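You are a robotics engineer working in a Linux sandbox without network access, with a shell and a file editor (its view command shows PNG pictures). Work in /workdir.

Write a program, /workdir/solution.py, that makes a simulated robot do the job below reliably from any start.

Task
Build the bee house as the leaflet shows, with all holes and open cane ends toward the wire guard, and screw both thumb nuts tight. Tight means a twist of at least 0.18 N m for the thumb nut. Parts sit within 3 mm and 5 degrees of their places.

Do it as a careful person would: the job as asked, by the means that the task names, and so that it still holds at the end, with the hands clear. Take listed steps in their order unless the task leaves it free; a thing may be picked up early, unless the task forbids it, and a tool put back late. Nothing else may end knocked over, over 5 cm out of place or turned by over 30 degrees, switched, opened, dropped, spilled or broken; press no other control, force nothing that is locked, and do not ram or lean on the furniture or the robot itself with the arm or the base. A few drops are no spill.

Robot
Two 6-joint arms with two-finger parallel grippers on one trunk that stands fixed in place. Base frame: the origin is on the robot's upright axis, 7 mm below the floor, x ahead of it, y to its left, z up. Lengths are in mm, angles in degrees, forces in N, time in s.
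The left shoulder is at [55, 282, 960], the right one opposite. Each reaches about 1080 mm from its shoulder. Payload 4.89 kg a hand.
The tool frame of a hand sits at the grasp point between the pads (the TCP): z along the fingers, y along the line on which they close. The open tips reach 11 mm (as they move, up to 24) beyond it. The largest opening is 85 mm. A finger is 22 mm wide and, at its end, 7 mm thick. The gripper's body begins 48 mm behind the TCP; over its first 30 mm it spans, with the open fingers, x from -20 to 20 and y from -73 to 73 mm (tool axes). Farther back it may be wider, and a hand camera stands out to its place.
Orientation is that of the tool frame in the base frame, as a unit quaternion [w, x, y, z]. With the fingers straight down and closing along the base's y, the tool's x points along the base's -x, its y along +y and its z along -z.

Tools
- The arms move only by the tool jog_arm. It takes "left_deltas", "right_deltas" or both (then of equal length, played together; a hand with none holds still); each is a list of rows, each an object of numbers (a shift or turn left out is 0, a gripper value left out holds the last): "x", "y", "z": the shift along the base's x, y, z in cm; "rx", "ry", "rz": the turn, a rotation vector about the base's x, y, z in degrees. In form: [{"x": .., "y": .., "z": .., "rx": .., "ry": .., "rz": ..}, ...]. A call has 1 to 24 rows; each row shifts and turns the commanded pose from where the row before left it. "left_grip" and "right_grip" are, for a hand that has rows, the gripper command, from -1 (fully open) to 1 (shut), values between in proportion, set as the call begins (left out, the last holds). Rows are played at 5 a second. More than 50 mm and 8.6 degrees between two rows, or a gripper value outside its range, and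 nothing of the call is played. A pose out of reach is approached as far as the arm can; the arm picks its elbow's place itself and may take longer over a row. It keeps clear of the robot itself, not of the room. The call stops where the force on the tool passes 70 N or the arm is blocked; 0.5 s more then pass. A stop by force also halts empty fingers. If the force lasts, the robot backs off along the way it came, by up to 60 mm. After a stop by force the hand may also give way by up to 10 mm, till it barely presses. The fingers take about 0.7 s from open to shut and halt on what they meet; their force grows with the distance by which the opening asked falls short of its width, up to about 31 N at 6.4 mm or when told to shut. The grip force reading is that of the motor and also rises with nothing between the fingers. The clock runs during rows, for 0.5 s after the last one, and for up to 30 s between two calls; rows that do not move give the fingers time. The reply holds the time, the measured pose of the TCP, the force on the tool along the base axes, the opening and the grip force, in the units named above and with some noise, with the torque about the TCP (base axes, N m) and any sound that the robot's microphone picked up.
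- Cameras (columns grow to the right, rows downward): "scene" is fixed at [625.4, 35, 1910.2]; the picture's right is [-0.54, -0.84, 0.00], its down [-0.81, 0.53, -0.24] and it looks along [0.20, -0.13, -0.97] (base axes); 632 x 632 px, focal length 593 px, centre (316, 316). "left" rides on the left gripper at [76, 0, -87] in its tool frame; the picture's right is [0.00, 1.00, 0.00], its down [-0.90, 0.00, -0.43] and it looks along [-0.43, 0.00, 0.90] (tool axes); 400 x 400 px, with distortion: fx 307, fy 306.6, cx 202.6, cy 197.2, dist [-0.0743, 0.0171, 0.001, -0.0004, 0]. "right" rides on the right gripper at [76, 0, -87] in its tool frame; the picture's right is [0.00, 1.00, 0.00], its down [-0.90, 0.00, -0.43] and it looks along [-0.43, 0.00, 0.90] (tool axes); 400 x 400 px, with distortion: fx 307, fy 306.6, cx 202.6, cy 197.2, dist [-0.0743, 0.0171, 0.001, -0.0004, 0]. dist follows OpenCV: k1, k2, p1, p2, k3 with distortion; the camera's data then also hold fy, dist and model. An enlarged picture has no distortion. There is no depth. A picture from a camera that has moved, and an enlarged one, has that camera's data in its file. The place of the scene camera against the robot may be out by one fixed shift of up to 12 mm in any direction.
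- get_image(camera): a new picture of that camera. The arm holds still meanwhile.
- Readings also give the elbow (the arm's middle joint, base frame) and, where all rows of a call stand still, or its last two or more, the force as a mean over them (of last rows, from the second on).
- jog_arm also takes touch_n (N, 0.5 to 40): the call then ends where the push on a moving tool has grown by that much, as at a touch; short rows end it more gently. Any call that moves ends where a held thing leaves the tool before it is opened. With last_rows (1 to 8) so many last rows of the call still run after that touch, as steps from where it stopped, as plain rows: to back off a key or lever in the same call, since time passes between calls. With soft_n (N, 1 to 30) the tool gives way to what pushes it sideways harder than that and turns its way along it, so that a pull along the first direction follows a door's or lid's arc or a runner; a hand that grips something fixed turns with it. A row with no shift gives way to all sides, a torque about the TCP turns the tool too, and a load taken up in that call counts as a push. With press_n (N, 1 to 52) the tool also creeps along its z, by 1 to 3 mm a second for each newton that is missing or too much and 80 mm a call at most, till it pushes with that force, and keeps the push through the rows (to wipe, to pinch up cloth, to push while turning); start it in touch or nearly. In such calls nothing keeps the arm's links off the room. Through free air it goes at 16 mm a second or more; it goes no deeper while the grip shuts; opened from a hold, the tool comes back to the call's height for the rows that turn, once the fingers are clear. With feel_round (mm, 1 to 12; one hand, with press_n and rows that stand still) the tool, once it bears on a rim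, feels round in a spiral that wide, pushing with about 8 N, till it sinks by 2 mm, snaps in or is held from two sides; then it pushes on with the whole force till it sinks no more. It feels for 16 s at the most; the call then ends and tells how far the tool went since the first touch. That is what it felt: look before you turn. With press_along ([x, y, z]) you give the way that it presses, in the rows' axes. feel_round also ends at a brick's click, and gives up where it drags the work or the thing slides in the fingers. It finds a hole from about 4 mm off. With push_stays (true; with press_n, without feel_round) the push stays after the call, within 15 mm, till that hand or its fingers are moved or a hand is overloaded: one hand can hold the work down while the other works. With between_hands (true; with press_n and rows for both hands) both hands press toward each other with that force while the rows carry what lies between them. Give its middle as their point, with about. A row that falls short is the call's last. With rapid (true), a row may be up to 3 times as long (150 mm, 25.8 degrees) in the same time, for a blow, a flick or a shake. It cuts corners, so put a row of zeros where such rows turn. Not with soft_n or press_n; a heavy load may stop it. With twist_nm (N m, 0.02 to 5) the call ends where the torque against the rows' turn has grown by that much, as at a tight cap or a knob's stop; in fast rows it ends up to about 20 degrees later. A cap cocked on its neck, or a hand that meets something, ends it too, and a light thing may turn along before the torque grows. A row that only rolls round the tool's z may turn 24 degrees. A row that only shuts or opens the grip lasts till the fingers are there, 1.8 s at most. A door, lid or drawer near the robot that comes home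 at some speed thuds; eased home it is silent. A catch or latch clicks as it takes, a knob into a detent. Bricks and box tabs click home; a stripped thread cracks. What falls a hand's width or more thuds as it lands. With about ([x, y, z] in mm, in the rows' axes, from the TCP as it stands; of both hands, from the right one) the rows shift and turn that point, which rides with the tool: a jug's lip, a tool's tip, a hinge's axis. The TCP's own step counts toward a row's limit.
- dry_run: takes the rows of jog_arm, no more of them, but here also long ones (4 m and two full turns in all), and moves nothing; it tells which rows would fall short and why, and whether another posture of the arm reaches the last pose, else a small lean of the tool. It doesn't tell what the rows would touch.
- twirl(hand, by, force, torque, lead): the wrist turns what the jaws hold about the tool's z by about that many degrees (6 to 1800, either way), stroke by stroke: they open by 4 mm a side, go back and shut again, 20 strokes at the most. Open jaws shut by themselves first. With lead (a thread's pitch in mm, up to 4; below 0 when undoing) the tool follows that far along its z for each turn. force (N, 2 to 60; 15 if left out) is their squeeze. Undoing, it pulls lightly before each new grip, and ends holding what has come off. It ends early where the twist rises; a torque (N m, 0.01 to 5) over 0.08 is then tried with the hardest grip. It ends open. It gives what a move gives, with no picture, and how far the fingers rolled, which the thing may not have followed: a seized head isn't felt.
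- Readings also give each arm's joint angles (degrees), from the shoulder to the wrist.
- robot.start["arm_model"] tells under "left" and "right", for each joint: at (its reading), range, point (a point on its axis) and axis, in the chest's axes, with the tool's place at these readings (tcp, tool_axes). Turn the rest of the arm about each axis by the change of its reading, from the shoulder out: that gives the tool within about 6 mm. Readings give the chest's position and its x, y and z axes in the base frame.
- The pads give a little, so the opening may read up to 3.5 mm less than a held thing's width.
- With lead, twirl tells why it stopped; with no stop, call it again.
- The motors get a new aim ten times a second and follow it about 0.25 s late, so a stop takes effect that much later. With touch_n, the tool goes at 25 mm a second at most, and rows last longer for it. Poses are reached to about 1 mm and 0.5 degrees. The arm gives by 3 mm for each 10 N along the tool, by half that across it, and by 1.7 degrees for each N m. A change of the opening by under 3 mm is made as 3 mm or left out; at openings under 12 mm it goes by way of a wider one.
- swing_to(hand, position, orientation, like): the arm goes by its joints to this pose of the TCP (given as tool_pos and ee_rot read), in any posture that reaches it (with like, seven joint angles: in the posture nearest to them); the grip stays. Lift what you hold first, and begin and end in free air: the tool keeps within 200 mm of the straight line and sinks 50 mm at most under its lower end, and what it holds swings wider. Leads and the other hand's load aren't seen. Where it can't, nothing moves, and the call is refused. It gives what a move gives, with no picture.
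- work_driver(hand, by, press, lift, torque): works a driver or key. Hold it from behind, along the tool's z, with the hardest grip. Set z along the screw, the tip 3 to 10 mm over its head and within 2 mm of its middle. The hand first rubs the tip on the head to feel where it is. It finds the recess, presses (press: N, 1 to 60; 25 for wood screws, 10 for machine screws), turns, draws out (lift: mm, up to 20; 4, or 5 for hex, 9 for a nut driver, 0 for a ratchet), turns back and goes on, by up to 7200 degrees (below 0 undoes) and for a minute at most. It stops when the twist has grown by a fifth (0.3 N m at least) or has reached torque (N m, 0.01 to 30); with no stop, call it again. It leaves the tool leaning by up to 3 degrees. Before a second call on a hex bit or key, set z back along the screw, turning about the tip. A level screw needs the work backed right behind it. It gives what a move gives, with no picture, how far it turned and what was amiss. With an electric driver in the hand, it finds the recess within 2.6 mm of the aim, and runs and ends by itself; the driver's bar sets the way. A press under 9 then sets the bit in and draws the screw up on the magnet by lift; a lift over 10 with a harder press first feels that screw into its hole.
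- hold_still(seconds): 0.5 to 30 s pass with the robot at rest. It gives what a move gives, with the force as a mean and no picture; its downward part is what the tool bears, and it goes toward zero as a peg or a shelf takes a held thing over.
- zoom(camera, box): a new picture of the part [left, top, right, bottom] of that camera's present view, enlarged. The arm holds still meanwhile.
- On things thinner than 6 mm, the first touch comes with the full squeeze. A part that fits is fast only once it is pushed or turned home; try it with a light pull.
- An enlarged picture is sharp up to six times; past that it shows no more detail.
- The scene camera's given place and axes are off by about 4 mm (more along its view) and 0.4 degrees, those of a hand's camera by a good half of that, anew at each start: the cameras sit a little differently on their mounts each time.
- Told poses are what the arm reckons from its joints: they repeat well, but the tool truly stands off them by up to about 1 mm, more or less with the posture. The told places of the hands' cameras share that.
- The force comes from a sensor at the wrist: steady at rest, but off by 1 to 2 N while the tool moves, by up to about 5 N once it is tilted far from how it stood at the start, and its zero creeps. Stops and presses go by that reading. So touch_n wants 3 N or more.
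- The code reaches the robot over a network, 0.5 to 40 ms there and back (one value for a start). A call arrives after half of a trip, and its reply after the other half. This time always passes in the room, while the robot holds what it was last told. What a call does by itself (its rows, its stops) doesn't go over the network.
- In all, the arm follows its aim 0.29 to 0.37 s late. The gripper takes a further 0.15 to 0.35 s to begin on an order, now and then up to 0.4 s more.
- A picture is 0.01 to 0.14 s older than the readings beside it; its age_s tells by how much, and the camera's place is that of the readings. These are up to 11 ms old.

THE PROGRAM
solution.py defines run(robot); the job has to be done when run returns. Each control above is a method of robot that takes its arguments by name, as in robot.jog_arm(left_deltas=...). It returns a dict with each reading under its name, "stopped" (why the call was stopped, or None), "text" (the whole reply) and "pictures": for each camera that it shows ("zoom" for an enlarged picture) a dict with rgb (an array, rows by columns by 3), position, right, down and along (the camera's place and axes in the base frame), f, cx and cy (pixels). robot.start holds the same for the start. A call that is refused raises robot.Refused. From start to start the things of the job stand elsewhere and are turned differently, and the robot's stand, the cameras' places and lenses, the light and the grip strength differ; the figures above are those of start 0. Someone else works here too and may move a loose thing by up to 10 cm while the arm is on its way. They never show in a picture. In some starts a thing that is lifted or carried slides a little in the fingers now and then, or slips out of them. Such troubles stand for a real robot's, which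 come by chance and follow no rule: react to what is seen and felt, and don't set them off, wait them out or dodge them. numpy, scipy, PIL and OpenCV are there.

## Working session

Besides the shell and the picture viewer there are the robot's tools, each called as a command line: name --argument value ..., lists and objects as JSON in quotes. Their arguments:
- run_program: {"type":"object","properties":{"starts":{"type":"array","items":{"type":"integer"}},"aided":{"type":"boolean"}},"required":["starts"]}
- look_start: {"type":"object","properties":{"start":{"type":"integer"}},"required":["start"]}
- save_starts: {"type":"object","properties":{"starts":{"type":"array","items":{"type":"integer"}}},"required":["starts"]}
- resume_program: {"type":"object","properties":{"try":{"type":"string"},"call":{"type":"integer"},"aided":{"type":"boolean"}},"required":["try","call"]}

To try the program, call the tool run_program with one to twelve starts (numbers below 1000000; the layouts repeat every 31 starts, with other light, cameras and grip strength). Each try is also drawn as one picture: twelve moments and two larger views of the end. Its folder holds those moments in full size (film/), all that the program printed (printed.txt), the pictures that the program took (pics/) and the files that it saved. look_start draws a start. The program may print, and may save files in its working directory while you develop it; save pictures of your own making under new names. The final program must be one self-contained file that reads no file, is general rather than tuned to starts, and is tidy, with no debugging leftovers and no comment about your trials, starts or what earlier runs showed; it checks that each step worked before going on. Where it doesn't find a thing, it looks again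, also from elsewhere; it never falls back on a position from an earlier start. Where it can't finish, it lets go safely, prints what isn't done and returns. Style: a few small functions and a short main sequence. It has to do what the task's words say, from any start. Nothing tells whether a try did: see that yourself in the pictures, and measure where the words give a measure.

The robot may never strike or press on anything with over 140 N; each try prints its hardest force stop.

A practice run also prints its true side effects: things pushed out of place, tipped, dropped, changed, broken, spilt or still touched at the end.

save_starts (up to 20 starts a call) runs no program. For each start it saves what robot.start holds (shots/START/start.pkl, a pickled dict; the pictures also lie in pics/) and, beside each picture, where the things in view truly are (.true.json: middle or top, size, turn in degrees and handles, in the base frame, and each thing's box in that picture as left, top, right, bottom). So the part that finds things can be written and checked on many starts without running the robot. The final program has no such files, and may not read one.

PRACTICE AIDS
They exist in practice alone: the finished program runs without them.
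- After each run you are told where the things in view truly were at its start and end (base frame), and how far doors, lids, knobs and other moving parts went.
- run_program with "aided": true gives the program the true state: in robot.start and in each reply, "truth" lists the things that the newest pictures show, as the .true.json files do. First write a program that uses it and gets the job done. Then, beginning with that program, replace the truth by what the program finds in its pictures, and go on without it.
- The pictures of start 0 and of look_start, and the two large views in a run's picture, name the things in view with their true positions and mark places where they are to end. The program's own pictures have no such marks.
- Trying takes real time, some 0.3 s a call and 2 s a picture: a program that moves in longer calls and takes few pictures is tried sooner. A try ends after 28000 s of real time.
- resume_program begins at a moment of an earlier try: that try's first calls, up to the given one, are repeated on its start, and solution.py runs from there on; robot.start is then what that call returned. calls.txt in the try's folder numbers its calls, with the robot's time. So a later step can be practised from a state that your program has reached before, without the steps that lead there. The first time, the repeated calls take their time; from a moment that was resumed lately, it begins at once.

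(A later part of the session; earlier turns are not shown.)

```bash
cd /workdir && cat src/10_geometry.py src/20_kit.py
```

```text
"""Builds the bee house of the leaflet and screws its two thumb nuts tight.

Every part is known by its shape.  The shapes are fitted to the edges in the pictures, which
gives the places of the parts and the errors of the cameras' mounts.  For each step of the
leaflet a grasp is chosen that is within reach and clear of everything else; the part is then
picked, measured in the hand, lowered by feel and looked at in its place.

Lengths are in mm, angles in degrees, forces in N; poses are 4 x 4 matrices in the base frame.
"""
from contextlib import suppress
from copy import copy
from functools import lru_cache, partial
from itertools import product

import cv2
import numpy as np
from numpy.linalg import inv, norm
from scipy.spatial import ConvexHull
from scipy.spatial.transform import Rotation


class Trouble(Exception):
    """A step did not work out."""


# ------------------------------------------------------------------------------------ geometry

SIDES = (-1, 1)
UP = np.array([0.0, 0.0, 1.0])


def unit(v):
    return v / (norm(v, axis=-1, keepdims=True) + 1e-12)


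def shift(x=0.0, y=0.0, z=0.0):
    T = np.eye(4)
    T[:3, 3] = x, y, z
    return T


def turn(x=0.0, y=0.0, z=0.0):
    T = np.eye(4)
    T[:3, :3] = cv2.Rodrigues(np.radians([float(x), float(y), float(z)]))[0]
    return T


def turn_of(T):
    return Rotation.from_matrix(T[:3, :3]).as_rotvec(degrees=True)


def placed(T, points):
    return points @ T[:3, :3].T + T[:3, 3]


def moved(T, step):
    """T after a step [shift, turn] in base axes about its own origin."""
    return shift(*(T[:3, 3] + step[:3])) @ turn(*step[3:]) @ shift(*-T[:3, 3]) @ T


def step_between(A, B):
    return np.r_[B[:3, 3] - A[:3, 3], turn_of(B @ inv(A))]


def bearing(v):
    return np.degrees(np.arctan2(v[1], v[0]))


def wrapped(angle):
    return (angle + 180) % 360 - 180


def prism(outline, axis, low, high):
    return np.vstack([np.insert(np.array(outline, float), axis, end, axis=1) for end in (low, high)])


def box(x0, x1, y0, y1, z0, z1):
    return prism([(x0, y0), (x1, y0), (x1, y1), (x0, y1)], 2, z0, z1)


def ring(centre, radius, axis=2, count=20):
    a = np.arange(count) * 2 * np.pi / count
    return np.insert(radius * np.c_[np.cos(a), np.sin(a)], axis, 0, axis=1) + centre


def along(starts, ends, spacing=3.0):
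    """Points on straight lines, each with the direction of its line."""
    counts = np.maximum(1, np.round(norm(ends - starts, axis=1) / spacing)).astype(int)
    line = np.repeat(np.arange(len(counts)), counts)
    part = np.concatenate([(np.arange(n) + 0.5) / n for n in counts])[:, None]
    return np.c_[starts[line] + part * (ends - starts)[line], unit(ends - starts)[line]]


def around(loop):
    return along(loop, np.roll(loop, 1, axis=0))


def prism_edges(corners):
    low, high = np.split(corners, 2)
    return np.vstack([around(low), around(high), along(low, high)])


class Shape:
    """A rigid body made of convex prisms and of cylinders (end, other end, radius).

    marks are closed outlines on its faces, such as the rims of holes."""

    def __init__(self, prisms=(), cylinders=(), marks=()):
        self.cylinders = [(np.array(a, float), np.array(b, float), r) for a, b, r in cylinders]
        drums = [np.vstack([ring(end, r, np.argmax(abs(b - a)), 12) for end in (a, b)]) for a, b, r in self.cylinders]
        rims = [ring(end, 1.01 * r, np.argmax(abs(b - a))) for a, b, r in self.cylinders for end in (a, b)]
        solids = [*prisms, *drums]
        faces = [np.unique(ConvexHull(corners).equations.round(5), axis=0) for corners in solids]
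        self.solids = [(f[:, :3].astype("f4"), f[:, 3:].astype("f4")) for f in faces]
        self.corners = np.vstack(solids)
        self.corners = self.corners[ConvexHull(self.corners).vertices]
        self.low, self.high = self.corners.min(0), self.corners.max(0)
        self.middle = (self.low + self.high) / 2
        self.radius = norm(self.corners - self.middle, axis=1).max()
        self.wire = np.vstack([prism_edges(corners)[:, :3] for corners in solids])
        self.edges = np.vstack([self.outer(prism_edges(p)) for p in prisms] + [around(m) for m in [*marks, *rims]])

    def distance(self, points):
        """How far points are outside the body at least; below 0 inside."""
        columns = points.T.astype("f4")
        return np.min([(normals @ columns + offsets).max(0) for normals, offsets in self.solids], axis=0)

    def outer(self, edges):
        """Those edge points at which the whole body has a corner that juts out."""
        a = np.arange(24)[:, None, None] * np.pi / 12
        u = unit(np.cross(edges[:, 3:], [0.31, 0.57, 0.76]))
        probes = edges[:, :3] + 0.2 * (u * np.cos(a) + np.cross(edges[:, 3:], u) * np.sin(a))
        return edges[(self.distance(probes.reshape(-1, 3)).reshape(24, -1) < 0).sum(0) < 11]

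    def hides(self, points, eye, margin):
        """Which points the body, grown by margin, hides from the eye; the eye's own casing hides nothing."""
        hidden, columns = np.zeros(len(points), bool), points.T.astype("f4")
        for normals, offsets in self.solids:
            here, there = normals @ columns + offsets - margin, normals @ eye[:, None].astype("f4") + offsets - margin
            part = here / np.where(here == there, 1e-6, here - there)
            enters = np.where(here > 0, np.where(there > 0, 2, part), 0).max(0)
            hidden |= (there > 12).any() & (enters < np.where((here <= 0) & (there > 0), part, 1).min(0))
        return hidden

    def contours(self, eye):
        """The edge points [place, direction], with the sides that cylinders show to the eye."""
        edges = [self.edges]
        for a, b, r in self.cylinders:
            side = r * unit(np.cross(b - a, eye - a))
            edges.append(along(np.array([a + side, a - side]), np.array([b + side, b - side]), 2.0))
        return np.vstack(edges)

    def outline(self, eye):
        edges = self.contours(eye)
        return edges[~self.hides(edges[:, :3], eye, -0.1)]


# ------------------------------------------------------------------------------------- the kit
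# A part's frame is that of the finished house: x along the ridge, y toward the back panel, z up.
# Its origin is in the middle of the underside; that of a cane is in the middle of its axis.

ROD_X, ROD_TOP = 91.0, 177.6
FLOOR_TOP, SLOT_Y, SLOT_BOTTOM = 24.0, 58.0, 12.0
ROOF_TOP, NUT_TOP, PANEL_END, PANEL_TOP, RACK_PITCH = 42.0, 15.3, 95.0, 110.4, 33.0
NOWHERE = np.eye(4)  # the pose of what has not been found: under the robot, in nothing's way
COLOURS = {  # the ranges of hue, of saturation and of brightness against the table's
    "red": (-12, 14, 0.33, 1, 0.3, 9), "wood": (14, 44, 0.22, 0.72, 0.36, 9), "yellow": (37, 66, 0.28, 1, 0.3, 9),
    "brass": (35, 82, 0.2, 1, 0.3, 9), "cane": (31, 64, 0.15, 0.68, 0.3, 9), "green": (58, 160, 0.13, 1, 0.2, 9),
    "blue": (192, 228, 0.26, 1, 0.3, 9), "paper": (0, 360, 0, 0.19, 1.12, 9), "dark": (0, 360, 0, 1, 0, 0.42)}


def spots(colour, xs, ys, zs):
    return [(colour, point) for point in product(xs, ys, zs)]


class Thing:
    """A shape with spots of known colour on it, and its pose T."""

    def __init__(self, name, kind, shape, coloured, twin=()):
        self.name, self.kind, self.shape, self.T = name, kind, shape, NOWHERE
        self.colours = np.array([list(COLOURS).index(colour) for colour, _ in coloured], int)
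        self.spots = np.array([point for _, point in coloured], float)
        self.twins = [np.eye(4), *twin]
        self.seat = self.holder = None

    @property
    def middle(self):
        return placed(self.T, self.shape.middle)


def corners_of(things):
    return np.vstack([placed(thing.T, thing.shape.corners) for thing in things])


def put(things, T):
    """Move things as one, so that the first comes to the pose T."""
    move = T @ inv(things[0].T)
    for thing in things:
        thing.T = move @ thing.T


def pegs(end, centres, gaps, top):
    starts, ends = np.r_[-end, centres + gaps / 2], np.r_[centres - gaps / 2, end]
    return [box(x0, x1, 31 * s, 41 * s, 0, top) for x0, x1 in zip(starts, ends) for s in SIDES]


def make_floor():
    slots = [box(-95.7, 95.7, s * SLOT_Y - 5.1, s * SLOT_Y + 5.1, FLOOR_TOP, 0)[:4] for s in SIDES]
    rods = [((s * ROD_X, 0, FLOOR_TOP - 5), (s * ROD_X, 0, ROD_TOP - 1), 3.0) for s in SIDES]
    shape = Shape([box(-115, 115, -75, 75, 0, FLOOR_TOP)], rods, slots)
    coloured = spots("wood", (-108, -70, -25, 25, 70, 108), (-69, -40, -14, 14, 40, 69), [FLOOR_TOP])
    return Thing("floor", "floor", shape, coloured, [turn(z=180)])


def make_tray(colour, height, count, pitch, width, peg_top):
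    nests = (np.arange(count) - (count - 1) / 2) * pitch
    solids = [box(-102, 102, -50, 50, 0, 8), box(-90, 90, 46.5, 50, 0, 17), *pegs(80, nests, width + 1.2, peg_top)]
    solids += [box(80 * s, 102 * s, -50, 50, 0, height) for s in SIDES]
    shape = Shape(solids, marks=[ring((s * ROD_X, 0, height), 3.95) for s in SIDES])
    coloured = spots(colour, (-94, 94), (-43, -25, 25, 43), [height]) + spots(colour, (-50, 0, 50), (-15, 15), [8])
    tray = Thing(f"{colour} tray", "tray", shape, coloured)
    tray.nests = nests
    return tray


def make_block():
    holes = [ring((x, -45, z), 3.8, 1, 12) for x, z in product((-16, 0, 16), (9.5, 24.5))]
    coloured = spots("wood", (-20, 0, 20), (-39, -13, 13, 39), (0, 34)) + spots("wood", (-26, 26), (-35, 0, 35), (12, 22))
    coloured += spots("dark", (-16, 0, 16), [-45], (9.5, 24.5)) + spots("wood", (-16, 0, 16), [45], (9.5, 24.5))
    return Thing("drilled block", "block", Shape([box(-26, 26, -45, 45, 0, 34)], marks=holes), coloured)


def make_cane(name, radius):
    bore = ring((0, -45, 0), radius - 2, 1)[np.r_[1:10, 8:1:-1]]
    shape = Shape(cylinders=[((0, -45, 0), (0, 39, 0), radius), ((0, 39, 0), (0, 45, 0), radius)], marks=[bore])
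    bands = [("cane", y) for y in (-41, -20, 0, 18, 35)] + [("green", 42)]
    return Thing(name, "cane", shape, [(c, point) for c, y in bands for point in ring((0, y, 0), radius, 1, 12)])


def make_panel(name, open_frame):
    solids, wires = [box(-PANEL_END, PANEL_END, -4.5, 4.5, 0, PANEL_TOP)], []
    if open_frame:
        solids = [box(-PANEL_END, PANEL_END, -4.5, 4.5, *z) for z in ((0, 16), (100.4, PANEL_TOP))]
        solids += [box(83 * s, PANEL_END * s, -4.5, 4.5, 0, PANEL_TOP) for s in SIDES]
        wires = [np.array([(-80, 0, z), (80, 0, z)]) for z in (37.5, 58.5, 79.5)]
    coloured = spots("wood", (-85, -45, 0, 45, 85), [0], (0, PANEL_TOP)) + spots("wood", (-89, 89), (-4.5, 4.5), (30, 55, 80))
    coloured += spots("wood", (-60, 0, 60), (-4.5, 4.5), (6, 104))
    return Thing(name, "panel", Shape(solids, marks=wires), coloured, [turn(z=180)])


def make_roof():
    solids = [prism([(-85, 0), (85, 0), (85, 7), (15, 28), (-15, 28), (-85, 7)], 0, -120, 120),
              box(-120, 120, -15, 15, 0, ROOF_TOP)]
    shape = Shape(solids, marks=[ring((s * ROD_X, 0, ROOF_TOP), 3.9) for s in SIDES])
    xs = (-112, -60, 0, 60, 112)
    coloured = spots("red", xs, (-78, 78), (0, 9.2)) + spots("red", xs, [0], (0, ROOF_TOP))
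    return Thing("roof", "roof", shape, coloured, [turn(z=180)])


def make_nut():
    shape = Shape(cylinders=[((0, 0, 5.3), (0, 0, NUT_TOP), 13.85), ((0, 0, 0), (0, 0, 5.3), 7.5)],
                  marks=[ring((0, 0, z), 4.0) for z in (0, NUT_TOP)])
    coloured = [("brass", point) for z in (5.3, NUT_TOP) for point in ring((0, 0, z), 10, 2, 8)]
    return Thing("thumb nut", "nut", shape, coloured, [turn(z=yaw) for yaw in range(30, 360, 30)])


def make_rack():
    solids = [box(-151, 151, -50, 50, 0, 6), *pegs(152, np.arange(-4, 5) * 33.0, 19.5, 11)]
    coloured = spots("wood", np.linspace(-145, 145, 11), (-44, 44), [6]) + spots("cane", np.arange(-4, 5) * 33, (-25, 25), [15])
    return Thing("cane rack", "holder", Shape(solids), coloured, [turn(z=180)])


def make_stand():
    coloured = spots("wood", (-100, -50, 0, 50, 100), (-35, 35), [20]) + spots("wood", (-80, 0, 80), (-22, 22), [114])
    return Thing("panel stand", "holder", Shape([box(-105, 105, -40, 40, 0, 20)]), coloured, [turn(z=180)])


def make_leaflet():
    sheet = [("paper", (0.5 * s, y, 0.866 * s)) for y, s in product((-204, -100, 0, 100, 204), (5, 100, 200, 294))]
    return Thing("leaflet", "holder", Shape([prism([(0, 0), (150, 260), (150, 0)], 1, -210, 210)]), sheet)


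def make_parts():
    """The parts in the leaflet's order, each with its seat on the floor."""
    layers = [(make_tray("green", 44, 2, 72, 52, 17), [make_block() for _ in range(2)]),
              (make_tray("yellow", 30, 4, 35, 18, 15.5), [make_cane("thick cane", 9.0) for _ in range(4)]),
              (make_tray("blue", 25, 5, 29, 13, 14.5), [make_cane("thin cane", 6.5) for _ in range(5)])]
    seats, height = [], FLOOR_TOP
    for tray, fillers in layers:
        seats.append((tray, shift(z=height)))
        seats += [(filler, shift(x, 0, height + 8 - filler.shape.low[2])) for filler, x in zip(fillers, tray.nests)]
        height += tray.shape.high[2]
    seats += [(make_panel("wire guard", True), shift(0, -SLOT_Y, SLOT_BOTTOM)),
              (make_panel("back panel", False), shift(0, SLOT_Y, SLOT_BOTTOM)), (make_roof(), shift(z=height))]
    seats += [(make_nut(), shift(s * ROD_X, 0, height + ROOF_TOP)) for s in SIDES]
    for part, seat in seats:
        part.seat = seat
    return [part for part, _ in seats]
```

```bash
cd /workdir && cat src/30_vision.py
```

```text
# -------------------------------------------------------------------------------------- vision

ON_TABLE = np.array([8, 8, 0.01, 0.001, 0.001, 6])  # how far a fit is likely to shift and turn a thing
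AT_ANY_HEIGHT = np.array([8, 8, 10, 0.001, 0.001, 6])
ANYHOW = np.array([8, 8, 8, 5, 5, 6])
COARSE, FINE, CLOSE = (5, 3, 2, 1.2), (3, 2.5, 1.5, 0.8, 0.6), (1.2, 0.8, 0.6, 0.5)  # how far fits look for edges
FOUND = 0.4  # the least merit of a true match


def told_pose(picture):
    T = shift(*picture["position"])
    T[:3, :3] = Rotation.from_matrix(np.c_[picture["right"], picture["down"], picture["along"]]).as_matrix()
    return T


class Camera:
    """A camera, fixed or on an arm.  T is how it truly sits against its told place."""

    def __init__(self, robot, name, arm=None):
        self.robot, self.name, self.arm, self.T = robot, name, arm, np.eye(4)
        self.lens, self.cast = robot.start["pictures"][name], None
        self.fixing = inv(self.carrier()) @ told_pose(self.lens)

    def carrier(self):
        return self.arm.T if self.arm else np.eye(4)

    def balanced(self, image):
        """The image as a multiple of the grey that the table showed in the first one."""
        if self.cast is None:
            colours = image[::4, ::4].reshape(-1, 3)
            greys = colours[(colours.min(1) > 0.72 * colours.max(1)) & (colours.max(1) < 235)]
            self.cast = np.median(greys[greys[:, 2] >= np.percentile(greys[:, 2], 65)], axis=0)
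        return image / self.cast

    def picture(self, points=None, margin=0.0):
        """An enlarged picture of the points with a margin, or of the whole view."""
        size = len(self.lens["rgb"])
        low, high = np.zeros(2), np.full(2, size)
        if points is not None:
            q = placed(inv(self.carrier() @ self.fixing @ self.T), points)
            depth = np.maximum(q[:, 2:], 10)
            rays = np.clip([(q[:, :2] + s * margin) / depth for s in SIDES], -1, 1).reshape(-1, 2)
            rays *= 1 + self.lens.get("dist", [0])[0] * (rays ** 2).sum(1, keepdims=True)
            pixels = np.clip(rays * self.lens["f"] + [self.lens["cx"], self.lens["cy"]], 0, size)
            low, high = pixels.min(0), pixels.max(0)
        half = max(size / 12, *(high - low) / 2)
        middle = np.clip((low + high) / 2, half, size - half)
        return self.robot.zoom(camera=self.name, box=np.r_[middle - half, middle + half].tolist())["pictures"]["zoom"]


class View:
    """One picture, with its camera and the things that may hide each other in it."""

    def __init__(self, picture, camera, things):
        self.camera, self.things, self.f, self.told = camera, things, picture["f"], told_pose(picture)
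        self.centre = np.array([picture["cx"], picture["cy"]]) - 0.5
        self.image = cv2.GaussianBlur(picture["rgb"].astype("f4"), (0, 0), 0.8)
        self.size = np.array(self.image.shape[1::-1])
        hue, saturation, value = cv2.split(cv2.cvtColor(camera.balanced(self.image), cv2.COLOR_RGB2HSV))
        self.masks = np.array([((hue - h0) % 360 <= h1 - h0) & (saturation >= s0) & (saturation <= s1)
                               & (value >= v0) & (value <= v1) for h0, h1, s0, s1, v0, v1 in COLOURS.values()])
        self.masks[list(COLOURS).index("brass")] |= self.masks[list(COLOURS).index("paper")]  # brass may glare
        self.known = np.zeros(self.image.shape[:2], "u1")
        self.gaps = self.edge_distances()

    def ignore(self, things):
        """Let the edges of these things no longer count as a sign of anything else."""
        for thing in things:
            for edge in placed_edges(thing.T, Sight(self, thing).edges):
                ends, scale = self.pixels(edge[:3] + np.outer(SIDES, edge[3:]))
                cv2.polylines(self.known, [ends.round().astype("i4")], False, 1, max(2, round(2.5 / scale[0])))
        self.gaps = self.edge_distances()

    def edge_distances(self):
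        """For each of 12 directions, how far each pixel is from an edge that runs that way."""
        dx, dy = cv2.Sobel(self.image, -1, 1, 0), cv2.Sobel(self.image, -1, 0, 1)
        across = np.degrees(np.arctan2(2 * (dx * dy).sum(2), (dx * dx - dy * dy).sum(2))) / 2
        edge = cv2.Canny(self.image.astype("u1"), 22, 45, L2gradient=True) > 255 * self.known
        away = [~(edge & (abs((across - way) % 180 - 90) < 20)) for way in range(0, 180, 15)]
        return np.array([cv2.distanceTransform(a.astype("u1"), cv2.DIST_L2, 3) for a in away])

    @property
    def T(self):
        return self.told @ self.camera.T

    def pixels(self, points):
        """The pixels of points, and the size of a pixel at each."""
        q = placed(inv(self.T), points)
        scale = np.maximum(q[..., 2], 1) / self.f
        return q[..., :2] / scale[..., None] + self.centre, scale

    def ways(self, edges):
        return unit(self.pixels(edges[:, :3] + 0.1 * edges[:, 3:])[0] - self.pixels(edges[:, :3])[0])

    def inside(self, pixels, border=4):
        return ((pixels >= border) & (pixels < self.size - 1 - border)).all(-1)

    def read(self, maps, layers, points, outside):
        pixels = self.pixels(points)[0]
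        u, v = np.moveaxis(np.clip(pixels + 0.5, 0, self.size - 1).astype(int), -1, 0)
        return np.where(self.inside(pixels, 0), maps[layers, v, u], outside)

    def shows(self, points, thing, own_margin=None):
        shown = self.inside(self.pixels(points)[0])
        for other in self.things:
            if other is not thing:
                shown[shown] = ~hidden_by(other, points[shown], self.T[:3, 3], -1 if other.kind == "robot" else 0.3)
        if own_margin is not None:
            shown[shown] = ~hidden_by(thing, points[shown], self.T[:3, 3], own_margin)
        return shown


def hidden_by(thing, points, eye, margin):
    rays = unit(points - eye)
    hidden = norm(np.cross(rays, thing.middle - eye), axis=1) < thing.shape.radius + 3
    if hidden.any():
        back = inv(thing.T)
        hidden[hidden] = thing.shape.hides(placed(back, points[hidden]), placed(back, eye), margin)
    return hidden


def placed_edges(T, edges):
    return np.c_[placed(T, edges[:, :3]), edges[:, 3:] @ T[:3, :3].T]


class Sight:
    """The edges of one thing in one view, and where the picture has them."""

    def __init__(self, view, thing):
        self.view, self.thing = view, thing
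        edges = thing.shape.outline(placed(inv(thing.T), view.T[:3, 3]))
        self.edges = edges[view.shows(placed(thing.T, edges[:, :3]), thing)]
        self.trust = np.where(self.edges[:, 2] < thing.shape.low[2] + 0.1, 0.3, 1.0)

    def match(self, reach):
        """Look across each edge for the nearest strong change of colour, about reach mm far."""
        edges = placed_edges(self.thing.T, self.edges)
        pixels, scale = self.view.pixels(edges[:, :3])
        way = self.view.ways(edges)
        self.normal, self.width = way[:, ::-1] * [1, -1], max(1.5, reach / np.median(scale))
        steps = np.arange(-2 * self.width - 1, 2 * self.width + 1.1, 0.5)
        line = pixels[:, None] + self.normal[:, None] * steps[:, None]
        colour = np.mean([cv2.remap(self.view.image, (line + k * way[:, None]).astype("f4"), None, cv2.INTER_CUBIC,
                                    borderMode=cv2.BORDER_REPLICATE) for k in (-1.2, 0, 1.2)], axis=0)
        slope = norm(colour[:, 2:] - colour[:, :-2], axis=2)
        before, here, after = slope[:, :-2], slope[:, 1:-1], slope[:, 2:]
        merit = ((here > before) & (here >= after) & (here > 5)) * here * np.exp(-0.5 * (steps[2:-2] / self.width) ** 2)
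        best = np.arange(len(edges)), merit.argmax(1)
        fine = 0.25 * (before - after)[best] / np.minimum((before - 2 * here + after)[best], -1e-6)
        self.found = merit[best] > 0
        self.target = pixels + self.normal * (self.found * (steps[2:-2][best[1]] + fine))[:, None]

    def misses(self):
        """How many pixels each edge point is off, and how that grows as the point shifts."""
        points = placed(self.thing.T, self.edges[:, :3])
        pixels, scale = self.view.pixels(points)
        depth = -((pixels - self.view.centre) * self.normal).sum(1) / self.view.f
        growth = np.c_[self.normal, depth] / scale[:, None] @ self.view.T[:3, :3].T
        return ((pixels - self.target) * self.normal).sum(1), points, growth, scale

    def hits(self):
        """For each edge point, whether the picture has an edge there."""
        self.match(0.8)
        miss, points, _, scale = self.misses()
        known = self.view.read(self.view.known[None], 0, points, 0)
        return self.found & (abs(miss) < np.maximum(1.0, 0.6 / scale)) & (known == 0)


def sights_of(pairs):
    return [sight for sight in (Sight(*pair) for pair in pairs) if len(sight.edges) > 5]


def merit_of(views, things):
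    """From 0 to 1: how well the things' edges and colours match the views."""
    hits, tints = [hit for sight in sights_of(product(views, things)) for hit in sight.hits()], []
    for view, thing in product(views, things):
        points = placed(thing.T, thing.spots)
        shown = view.shows(points, thing, -0.5)
        tints += list(view.read(view.masks, thing.colours[shown], points[shown], 0))
    return sum(hits) / (len(hits) + 8) * (sum(tints) + 0.5) / (len(tints) + 1)


def fit(pairs, freedoms, reaches=FINE):
    """Move things and camera mounts till the edges of the (view, thing) pairs match the pictures.

    A freedom is (bodies that move as one, the frame they move in, the likely size of the move)."""
    sights = sights_of(pairs)
    stiffness = np.concatenate([spread for _, _, spread in freedoms]) ** -2.0
    total = np.zeros(len(stiffness))
    for reach, softness in product(reaches, (0.9, 0.5, 0.35)):
        H, b = np.diag(stiffness), stiffness * total
        for sight in sights:
            if softness == 0.9:
                sight.match(reach)
            miss, points, growth, scale = sight.misses()
            J = np.hstack([((sight.thing in bodies) - (sight.view.camera in bodies))
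                           * levers(sight.view.T if frame is None else frame, points, growth)
                           for bodies, frame, _ in freedoms])
            weight = sight.found * sight.trust / (1 + (miss / (softness * sight.width)) ** 2) ** 2 / (1 + (0.4 / scale) ** 2)
            H, b = H + J.T @ (J * weight[:, None]), b + J.T @ (weight * miss)
        change = -np.linalg.solve(H, b)
        total += change
        for (bodies, frame, _), step in zip(freedoms, change.reshape(-1, 6)):
            move = shift(*step[:3]) @ turn(*step[3:])
            for body in bodies:
                body.T = body.T @ move if frame is None else frame @ move @ inv(frame) @ body.T


def levers(frame, points, growth):
    return np.c_[growth @ frame[:3, :3], np.radians(np.cross(points - frame[:3, 3], growth) @ frame[:3, :3])]


def features(things, T, eye):
    """Some edge points and coloured spots that the eye would see with the first thing at T."""
    move = T @ inv(things[0].T)
    eye = placed(inv(move), eye)
    edges = np.vstack([placed_edges(t.T, t.shape.contours(placed(inv(t.T), eye))) for t in things])
    edges = edges[::1 + len(edges) // 260]
    points = np.vstack([edges[:, :3]] + [placed(t.T, t.spots) for t in things])
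    shown = ~np.any([hidden_by(t, points, eye, -0.5) for t in things], axis=0)
    lines, dots = shown[:len(edges)], shown[len(edges):]
    colours = np.concatenate([t.colours for t in things])
    return placed_edges(move, edges[lines]), placed(move, points[len(edges):][dots]), colours[dots]


def edge_score(view, edges, shifts, slack):
    """For each shift, how well the edges lie within slack of like edges in the picture."""
    there = placed_edges(shift(*shifts.mean(0)), edges)
    ways = np.round(bearing(view.ways(there).T) / 15).astype(int) % 12
    gaps = view.read(view.gaps, ways, edges[:, :3] + shifts[:, None], 999) * view.pixels(there[:, :3])[1]
    return np.maximum(0, 1 - gaps / slack).sum(1) / (len(edges) + 1)


def guesses(views, things, poses, shifts, slack):
    """Score the things at each pose and shift by colours and edges; the best shift of each pose."""
    found = []
    for T in poses:
        seen = [(view, *features(things, T, view.T[:3, 3] - shifts.mean(0))) for view in views]
        tints = np.hstack([view.read(view.masks, colours, dots + shifts[:, None], 0.5) for view, _, dots, colours in seen])
        tint = tints.sum(1) / max(1, tints.shape[1])
        likely = np.flatnonzero(tint > max(0.5, tint.max() - 0.25))
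        if len(likely):
            score = tint[likely] ** 2 * sum(edge_score(view, edges, shifts[likely], slack) for view, edges, _, _ in seen)
            found.append((score.max(), shift(*shifts[likely[score.argmax()]]) @ T))
    return found


def keep_best(things, found):
    """Leave the things at the best of some (merit, pose) and return that merit."""
    merit, T = max(found, key=lambda guess: guess[0], default=(0.0, things[0].T))
    put(things, T)
    return merit


def refined(views, things, T, spread, reaches=FINE):
    """Fit the things, beginning at the pose T.  Returns (merit, pose)."""
    put(things, T)
    fit(product(views, things), [(things, T @ shift(*things[0].shape.middle), spread)], reaches)
    return merit_of(views, things), things[0].T


def best_guess(views, things, found, spread=ON_TABLE, reaches=COARSE):
    """Fit the best few guesses, leave the things at the best of those and return its merit."""
    chosen, corners = [], things[0].shape.corners
    for _, T in sorted(found, key=lambda guess: -guess[0]):
        if len(chosen) < 4 and all(abs(placed(T - other, corners)).max() > 10 for other in chosen):
            chosen.append(T)
    return keep_best(things, [refined(views, things, T, spread, reaches) for T in chosen])


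def grid(xs, ys, zs=(0.0,)):
    return np.stack(np.meshgrid(xs, ys, zs), -1).reshape(-1, 3).astype(float)


def likely_places(view, thing, table, stacked):
    """Where the thing's colour shows over the bare table or, if stacked, on top of other things."""
    step = 3 if thing.kind in ("nut", "cane", "panel") else 5
    places = grid(np.arange(500, 1300, step), np.arange(-830, 830, step), table + np.arange(0, 170 if stacked else 1, 6))
    tops = places + UP * np.median(thing.spots[:, 2] - thing.shape.low[2])
    main = np.flatnonzero(np.bincount(thing.colours) > len(thing.colours) / 4)
    mask = cv2.dilate(view.masks[main].any(0).astype("u1"), np.ones((5, 5)))
    likely = view.read(mask[None], 0, tops, 0) > 0
    places, tops = places[likely], tops[likely]
    gaps = np.full(len(places), 99.0)
    for other in view.things:
        near = norm(places - other.middle, axis=1) < other.shape.radius + 9
        if other.name not in ("robot", "leaflet"):
            gaps[near] = np.minimum(gaps[near], other.shape.distance(placed(inv(other.T), places[near])))
    likely = (places[:, 2] == table) | (gaps < 5) if stacked else gaps > 5
    likely[likely] = view.shows(tops[likely], thing)
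    return places[likely]


def search_table(view, things, table, stacked=False):
    """Search all of the table that the view shows, away from the things that are known already."""
    first = things[0]
    yaws = [0] if first.kind == "nut" else np.arange(-90, 270 if first.kind in ("cane", "block") else 90, 4)
    poses = [turn(z=bearing(first.T[:3, 0]) + yaw) @ shift(z=-first.shape.low[2]) for yaw in yaws]
    put(things, NOWHERE)
    places = likely_places(view, first, table, stacked)
    cells = np.unique(places // [200, 200, 9999], axis=0, return_inverse=True)[1].ravel()
    groups = [places[cells == cell] for cell in set(cells) if (cells == cell).sum() > 6]
    found = [guess for group in groups for guess in guesses([view], things, poses, group, 8)]
    return best_guess([view], things, found, ANYHOW if stacked else ON_TABLE)


def search_near(views, things, spread=ON_TABLE):
    """Search level, within 35 mm of where the things are thought to be."""
    poses = [moved(things[0].T, np.r_[0, 0, 0, 0, 0, yaw]) for yaw in np.arange(-6, 7, 2)]
    offsets = np.linspace(-35, 35, 29)
    return best_guess(views, things, guesses(views, things, poses, grid(offsets, offsets), 6), spread)


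def search_freely(views, things):
    """Search at any height and tilt, by ever smaller random steps."""
    thing, random = things[0], np.random.default_rng(0)
    for size in (1, 0.7, 0.45, 0.3, 0.2):
        turns = np.vstack([0 * UP, random.uniform(-size, size, (24, 3)) * [22, 22 * (thing.kind != "cane"), 10]])
        found = guesses(views, things, [thing.T @ turn(*t) for t in turns], random.uniform(-size, size, (1500, 3)) * 25, 1 + 8 * size)
        keep_best(things, found)
    return best_guess(views, things, found, ANYHOW)
```

```bash
cd /workdir && cat src/40_arm.py src/50_bench.py
```

```text
# ---------------------------------------------------------------------------------------- arms

DOWN = turn(y=180)
ROW_UNITS = np.array([10, 10, 10, 1, 1, 1])
UPPER_ARM, FOREARM, WRIST_OFFSET, WRIST_LINK, HAND_LENGTH = 425.0, 392.0, 134.0, 100.0, 242.0
LINKS = [Shape(cylinders=[((0, 0, -65), (0, 0, length), radius)])
         for length, radius in ((UPPER_ARM + 60, 75), (FOREARM + 60, 68), (WRIST_OFFSET + 55, 66), (WRIST_LINK + 55, 66), (110, 48))]


def tip_of(width):
    """How far the finger tips reach beyond the TCP at an opening."""
    return np.sqrt(57.49 ** 2 - (width / 2 - 5.7) ** 2) - 33


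@lru_cache(None)
def hand_shape(width):
    h, t = width / 2, tip_of(width)
    finger = [(11, [(h, t), (h + 6.6, t), (h + 6.6, t - 37.5), (h, t - 37.5)]),
              (7.5, [(h + 5, t - 6.3), (h + 11.1, t - 6.3), (h + 13.1, t - 11.3), (h + 13.1, t - 38), (h + 5, t - 38)]),
              (14, [(h + 1, t - 38), (h + 14, t - 38), (h + 32, t - 45), (h + 38, t - 60), (h / 2, t - 60)]),
              (18, [(h / 2, t - 60), (h + 38, t - 60), (64 + h / 5, -66), (64 + h / 5, -92), (5, -92)])]
    solids = [prism([(s * y, z) for y, z in outline], 0, -x, x) for x, outline in finger for s in SIDES]
    solids += [prism([(-20, -48), (20, -48), (42, -80), (42, -100), (-42, -100), (-42, -80)], 0, -20, 20),
               prism([(63, -92), (84, -82), (100, -106), (78, -117)], 1, -15, 15),
               prism([(30, -118), (72, -98), (76, -106), (30, -128)], 1, -6, 6), box(-56, -30, -17, 17, -122, -83)]
    return Shape(solids, [((0, 0, -135), (0, 0, -97), 38.5)])


@lru_cache(None)
def pad_shape(width):
    """The pads as the hand's own camera sees them."""
    h, t = width / 2, tip_of(width)
    outline = [(-11, t - 37.5), (11, t - 37.5), (11, t - 4), (7, t), (-7, t), (-11, t - 4)]
    return Shape([prism(outline, 1, s * h, s * (h + 1.6)) for s in SIDES],
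                 marks=[box(11, 11, s * (h + 1.6), s * (h + 6.7), t - 37.5, t - 4)[[1, 2, 6, 5]] for s in SIDES])


def body(shape, T):
    """A passing stand-in for a piece of the robot or for what it carries."""
    thing = Thing("robot", "robot", shape, [])
    thing.T = T
    return thing


def pointing(start, end):
    z = unit(end - start)
    x = unit(np.cross(z, [0.31, 0.57, 0.76]))
    return np.vstack([np.c_[x, np.cross(z, x), z, start], [0, 0, 0, 1]])


def line(A, B, pace=45.0, long_way=False):
    """Eased poses from A to B.  What is level at both ends stays level."""
    q = Rotation.from_matrix((B @ inv(A))[:3, :3]).as_quat()
    yaw = wrapped(2 * bearing(q[[3, 2]]))
    tilt, way = turn_of(turn(z=-yaw) @ B @ inv(A)), B[:3, 3] - A[:3, 3]
    yaw -= long_way * np.copysign(360, yaw)
    count = int(max(norm(way) / pace, np.hypot(yaw, norm(tilt)) / min(8.2, pace / 3)))
    parts = np.cumsum([0.3, 0.7, *[1] * count, 0.6, 0.3, 0.1]) / (count + 2)
    return [moved(moved(A, np.r_[part * way, part * tilt]), np.r_[0, 0, 0, 0, 0, part * yaw]) for part in parts]


class Arm:
    """One arm: its readings, the pose it was last sent to (aim) and the thing it holds."""

    def __init__(self, robot, name):
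        self.robot, self.name, self.held, self.grasp = robot, name, None, None
        self.shoulder = np.add(robot.start["chest position"], robot.start["arm_model"][name]["point"][0])
        self.side = np.sign(self.shoulder[1])
        self.home = shift(*self.shoulder + [310, 30 * self.side, -90]) @ DOWN
        self.read(robot.start)
        self.aim = self.T
        self.camera = Camera(robot, name, self)

    def read(self, reply):
        self.T = shift(*reply[f"{self.name}_tool_pos"])
        self.T[:3, :3] = Rotation.from_quat(np.roll(reply[f"{self.name}_ee_rot"], -1)).as_matrix()
        self.force, self.torque = (np.array(reply[f"{self.name}_ft_{what}"]) for what in ("force", "torque"))
        self.width = float(np.clip(reply[f"{self.name}_grip_width"], 0, 86))
        if self.held:
            self.held.T = self.T @ inv(self.grasp)

    @property
    def at_home(self):
        return norm(self.T[:3, 3] - self.home[:3, 3]) < 10

    def wrist_of(self, T):
        """For tool poses: the wrist's three joints from the forearm on, and the elbow's axis."""
        last = T[..., :3, 3] - HAND_LENGTH * T[..., :3, 2]
        x, y, _ = np.moveaxis(last - self.shoulder, -1, 0)
        heading = np.arctan2(y, x) + self.side * np.arcsin(WRIST_OFFSET / np.maximum(np.hypot(x, y), WRIST_OFFSET))
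        axis = np.stack([-np.sin(heading), np.cos(heading), 0 * heading], -1)
        middle = last - WRIST_LINK * unit(np.cross(T[..., :3, 2], axis))
        return middle + self.side * WRIST_OFFSET * axis, middle, last, axis

    def spin_of(self, T):
        _, middle, last, _ = self.wrist_of(T)
        return bearing([((middle - last) * T[..., :3, k]).sum(-1) for k in (0, 1)])

    def spare_reach(self, T):
        """How much farther the arm could stretch at tool poses; below 0 where it can't take them."""
        first, _, _, axis = self.wrist_of(T)
        span = first - self.shoulder
        easy = (abs(self.spin_of(T)) < 171) & (abs((axis * T[..., :3, 2]).sum(-1)) < 0.9) & (np.cross(span, axis)[..., 2] > 150)
        return np.where(easy, UPPER_ARM + FOREARM - 7 - norm(span, axis=-1), -999.0)

    def drawn_in(self, T):
        """The pose, shifted level toward the shoulder as far as the arm's length demands."""
        span = self.wrist_of(T)[0] - self.shoulder
        excess = norm(span[:2]) - np.sqrt(max(0, (UPPER_ARM + FOREARM - 7.5) ** 2 - span[2] ** 2))
        return shift(*-max(0, excess) * unit(span[:2])) @ T

    def bodies(self, T=None, width=None):
        """The hand and the links at a tool pose."""
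        T, width = self.T if T is None else T, self.width if width is None else width
        first, middle, last, axis = self.wrist_of(T)
        way, span = unit(first - self.shoulder), norm(first - self.shoulder)
        foot = min(UPPER_ARM, (UPPER_ARM ** 2 - FOREARM ** 2 + span ** 2) / (2 * span))
        elbow = self.shoulder + foot * way + np.sqrt(UPPER_ARM ** 2 - foot ** 2) * np.cross(way, axis)
        ends = [(self.shoulder + middle - first, elbow + middle - first), (elbow, first), (first, middle), (middle, last),
                (last, T[:3, 3])]
        return [body(hand_shape(round(width)), T)] + [body(link, pointing(*end)) for link, end in zip(LINKS, ends)]

    def jog(self, poses, width=None, **options):
        """Go through the poses, five a second.  Returns why the arm stopped short, or None."""
        if width is not None:
            options[f"{self.name}_grip"] = float(np.clip(1 - 2 * width / 85, -1, 1))
        for start in range(0, len(poses), 24):
            rows = []
            for T in poses[start:start + 24]:
                row = (step_between(self.aim, T) / ROW_UNITS).round(2)
                rows.append(dict(zip(("x", "y", "z", "rx", "ry", "rz"), row.tolist())))
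                self.aim = moved(self.aim, row * ROW_UNITS)
            reply = self.robot.jog_arm(**{f"{self.name}_deltas": rows}, **options)
            self.read(reply)
            if reply["stopped"]:
                self.aim = self.T
                if "left the tool" in reply["stopped"]:
                    self.held = None
                    raise Trouble(f"something slipped out of the {self.name} hand")
                return reply["stopped"]
        return None

    def move(self, poses, width=None):
        """Go through the poses in free air."""
        stop = self.jog(poses + poses[-1:], width)
        if stop or norm(self.T[:3, 3] - self.aim[:3, 3]) > 6:
            self.aim = self.T
            raise Trouble(f"the {self.name} arm stopped short ({stop})")

    def grip(self, width):
        self.jog([self.aim], width)

    def rise(self, height):
        """Go straight up, slowly at first."""
        first, top = (self.drawn_in(shift(z=z) @ self.aim) for z in (min(height, 25), height))
        self.move(line(self.aim, first, 8)[:-2] + line(first, top, 16)[1:])

    def let_go(self, opening, height):
        self.held = None
        self.grip(max(opening, self.width + 4))
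        self.rise(height)

    def settle(self, T):
        """Come to a pose as closely as the joints' play allows, by dropping onto it anew."""
        self.move(line(self.aim, T, 20))
        points = placed(inv(self.grasp), self.held.shape.corners * [0.8, 0.8, 0]) if self.held else np.zeros((1, 3))
        for k in range(6):
            if norm((placed(self.T, points) - placed(T, points))[:, :2], axis=1).max() < 0.6 + 0.05 * k:
                break
            self.move([shift(z=4) @ self.aim, moved(self.aim, 0.5 * step_between(self.T, T))])
        note('settled', k, step_between(self.T, T))

    def lower(self, depth, force=5.0):
        """Go down by feel.  Returns how much of the depth was left at the touch."""
        goal = self.T[2, 3] - depth
        heights = np.r_[np.arange(depth, 9, -5.0)[1:], np.arange(min(8, depth - 1), 0, -2.0), 0]
        self.jog([shift(z=height - depth) @ self.aim for height in heights], touch_n=force)
        note('lowered', depth, 'left', self.T[2, 3] - goal, self.force, self.torque)
        return self.T[2, 3] - goal


# ------------------------------------------------------------------------------------ the bench

def gap_between(a, b, far):
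    """Roughly the distance between two things, up to far."""
    for one, other in ((a, b), (b, a)):
        T, low, high = inv(other.T) @ one.T, other.shape.low - far, other.shape.high + far
        corners = placed(T, one.shape.corners)
        if (corners.min(0) > high).any() or (corners.max(0) < low).any():
            break
        points = placed(T, one.shape.wire)
        far = other.shape.distance(points[((points > low) & (points < high)).all(1)]).min(initial=far)
        if far <= 0:
            break
    return far


def clearance(bodies, obstacles, far):
    middles, radii = np.reshape([o.middle for o in obstacles], (-1, 3)), np.array([o.shape.radius for o in obstacles])
    for one in bodies:
        for near in np.flatnonzero(norm(middles - one.middle, axis=1) < radii + one.shape.radius + far):
            far = gap_between(one, obstacles[near], far) if far > 0 else far
    return far


class Bench:
    """The robot and all that is known of the things on its table."""

    def __init__(self, robot):
        self.robot, self.scene = robot, Camera(robot, "scene")
        self.arms = [Arm(robot, "left"), Arm(robot, "right")]
        self.floor, self.rack, self.stand, self.leaflet = make_floor(), make_rack(), make_stand(), make_leaflet()
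        self.parts = make_parts()
        self.things = [self.leaflet, self.floor, self.rack, self.stand, *self.parts]
        self.table, self.area = 740.0, None  # a usual height, till it has been measured

    def mark_area(self):
        """The table surely reaches as far as the things on it stand."""
        feet = corners_of(self.things)[:, :2]
        self.area = Shape([prism(feet[ConvexHull(feet).vertices], 2, -9, 9)])

    def of_kind(self, *kinds):
        return [thing for kind in kinds for thing in self.things if thing.kind == kind]

    def lot(self, thing):
        """The thing and all that rests in it."""
        return [thing] + [part for part in self.parts if part.holder is thing]

    @property
    def house(self):
        return self.lot(self.floor)

    def obstacles(self, *leaving_out):
        leaving_out += tuple(arm.held for arm in self.arms)
        return [thing for thing in self.things if thing not in leaving_out]

    def room(self, arm, T, width, obstacles, load=None, far=20.0):
        """How far the arm at a pose, with a load (thing, grasp), keeps off obstacles and table."""
        bodies = arm.bodies(T, width)
        far = min(far, *(placed(b.T, b.shape.corners)[:, 2].min() - self.table for b in bodies))
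        return clearance(bodies + ([body(load[0].shape, T @ inv(load[1]))] if load else []), obstacles, far)

    def route(self, arm, A, B, width, obstacles, load=None):
        """The lowest clear way up, across and down from one tool pose to another, or None."""
        def clear(poses, margin):
            return all(self.room(arm, T, width, obstacles, load, margin) >= margin for T in poses)

        margins = [self.room(arm, T, width, obstacles, load, 16) * 0.75 - 0.3 for T in (A, B)]
        for lift, long_way in sorted(product(range(0, 330, 30), (False, True)), key=lambda way: way[0] + 400 * way[1]):
            tops = [arm.drawn_in(shift(z=max(A[2, 3], B[2, 3]) + lift - T[2, 3]) @ T) for T in (A, B)]
            legs = [(A, tops[0], False), (*tops, long_way), (tops[1], B, False)]
            up, across, down = ([arm.drawn_in(T) for T in line(P, Q, 20, way)] for P, Q, way in legs)
            if ((arm.spare_reach(np.array(across)) > -5).all() and clear(tops + across, 16)
                    and clear(up, margins[0]) and clear(down, margins[1])):
                return [arm.drawn_in(T) for P, Q, way in legs if not np.allclose(P, Q) for T in line(P, Q, 42, way)] + [B]
        return None

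    def in_the_way(self, arm):
        others = [other for other in self.arms if other is not arm]
        return [thing for thing in self.things if thing is not arm.held] + [b for other in others for b in other.bodies()]

    def travel(self, arm, T, width=None):
        """Take the arm to a pose, and its fingers to an opening, around everything else."""
        load = arm.held and (arm.held, arm.grasp)
        way = self.route(arm, arm.aim, T, max(arm.width, width or 0), self.in_the_way(arm), load)
        if way is None:
            raise Trouble(f"there is no clear way for the {arm.name} arm")
        arm.move(way, width)

    def park(self, sparing=None):
        """Draw the idle arms back from the table."""
        for arm in self.arms:
            if arm is not sparing and not arm.held and not arm.at_home:
                self.travel(arm, arm.home)

    def look(self, camera, points=None, margin=15.0):
        robot = [b for arm in self.arms for b in arm.bodies()]
        return View(camera.picture(points, margin), camera, self.things + robot)

    def view_from_hand(self, things, arms, liking, margin):
        """Look at things from the free viewpoint whose line of sight is liked best."""
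        corners, choices = corners_of(things), []
        middle = (corners.min(0) + corners.max(0)) / 2
        distance = max(200, 1.7 * norm(corners - middle, axis=1).max() + 50)
        for arm, yaw, lean, farther in product(arms, range(0, 360, 15), (-25, 0, 20, 40), (0, 60, 130)):
            camera = turn(z=yaw) @ DOWN @ turn(y=-lean) @ arm.camera.fixing
            sight = camera[:3, :3] @ unit(np.array([0, -0.1, 1]))
            camera[:3, 3] = middle - (distance + farther) * sight
            T = camera @ inv(arm.camera.fixing)
            effort = norm(turn_of(T @ inv(arm.T))) / 400 + norm(middle - arm.shoulder) / 300 + farther / 200 + (lean > 20)
            if arm.spare_reach(T) > 0 and abs(arm.spin_of(T)) < 150:
                hidden = np.any([hidden_by(t, corners, camera[:3, 3], -3) for t in self.obstacles(*things)], axis=0)
                choices.append((effort + 3 * hidden.mean() - liking(sight), arm, T))
        for _, arm, T in sorted(choices, key=lambda choice: choice[0]):
            busy = [b for other in self.arms if other.held for b in [other.held, *other.bodies()]]
            if self.room(arm, T, 85, self.obstacles() + busy, far=40) >= 40:
                self.park(arm)
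                self.travel(arm, T, 85)
                return self.look(arm.camera, corners, margin)
        raise Trouble(f"no hand can get a view of the {things[0].name}")
```

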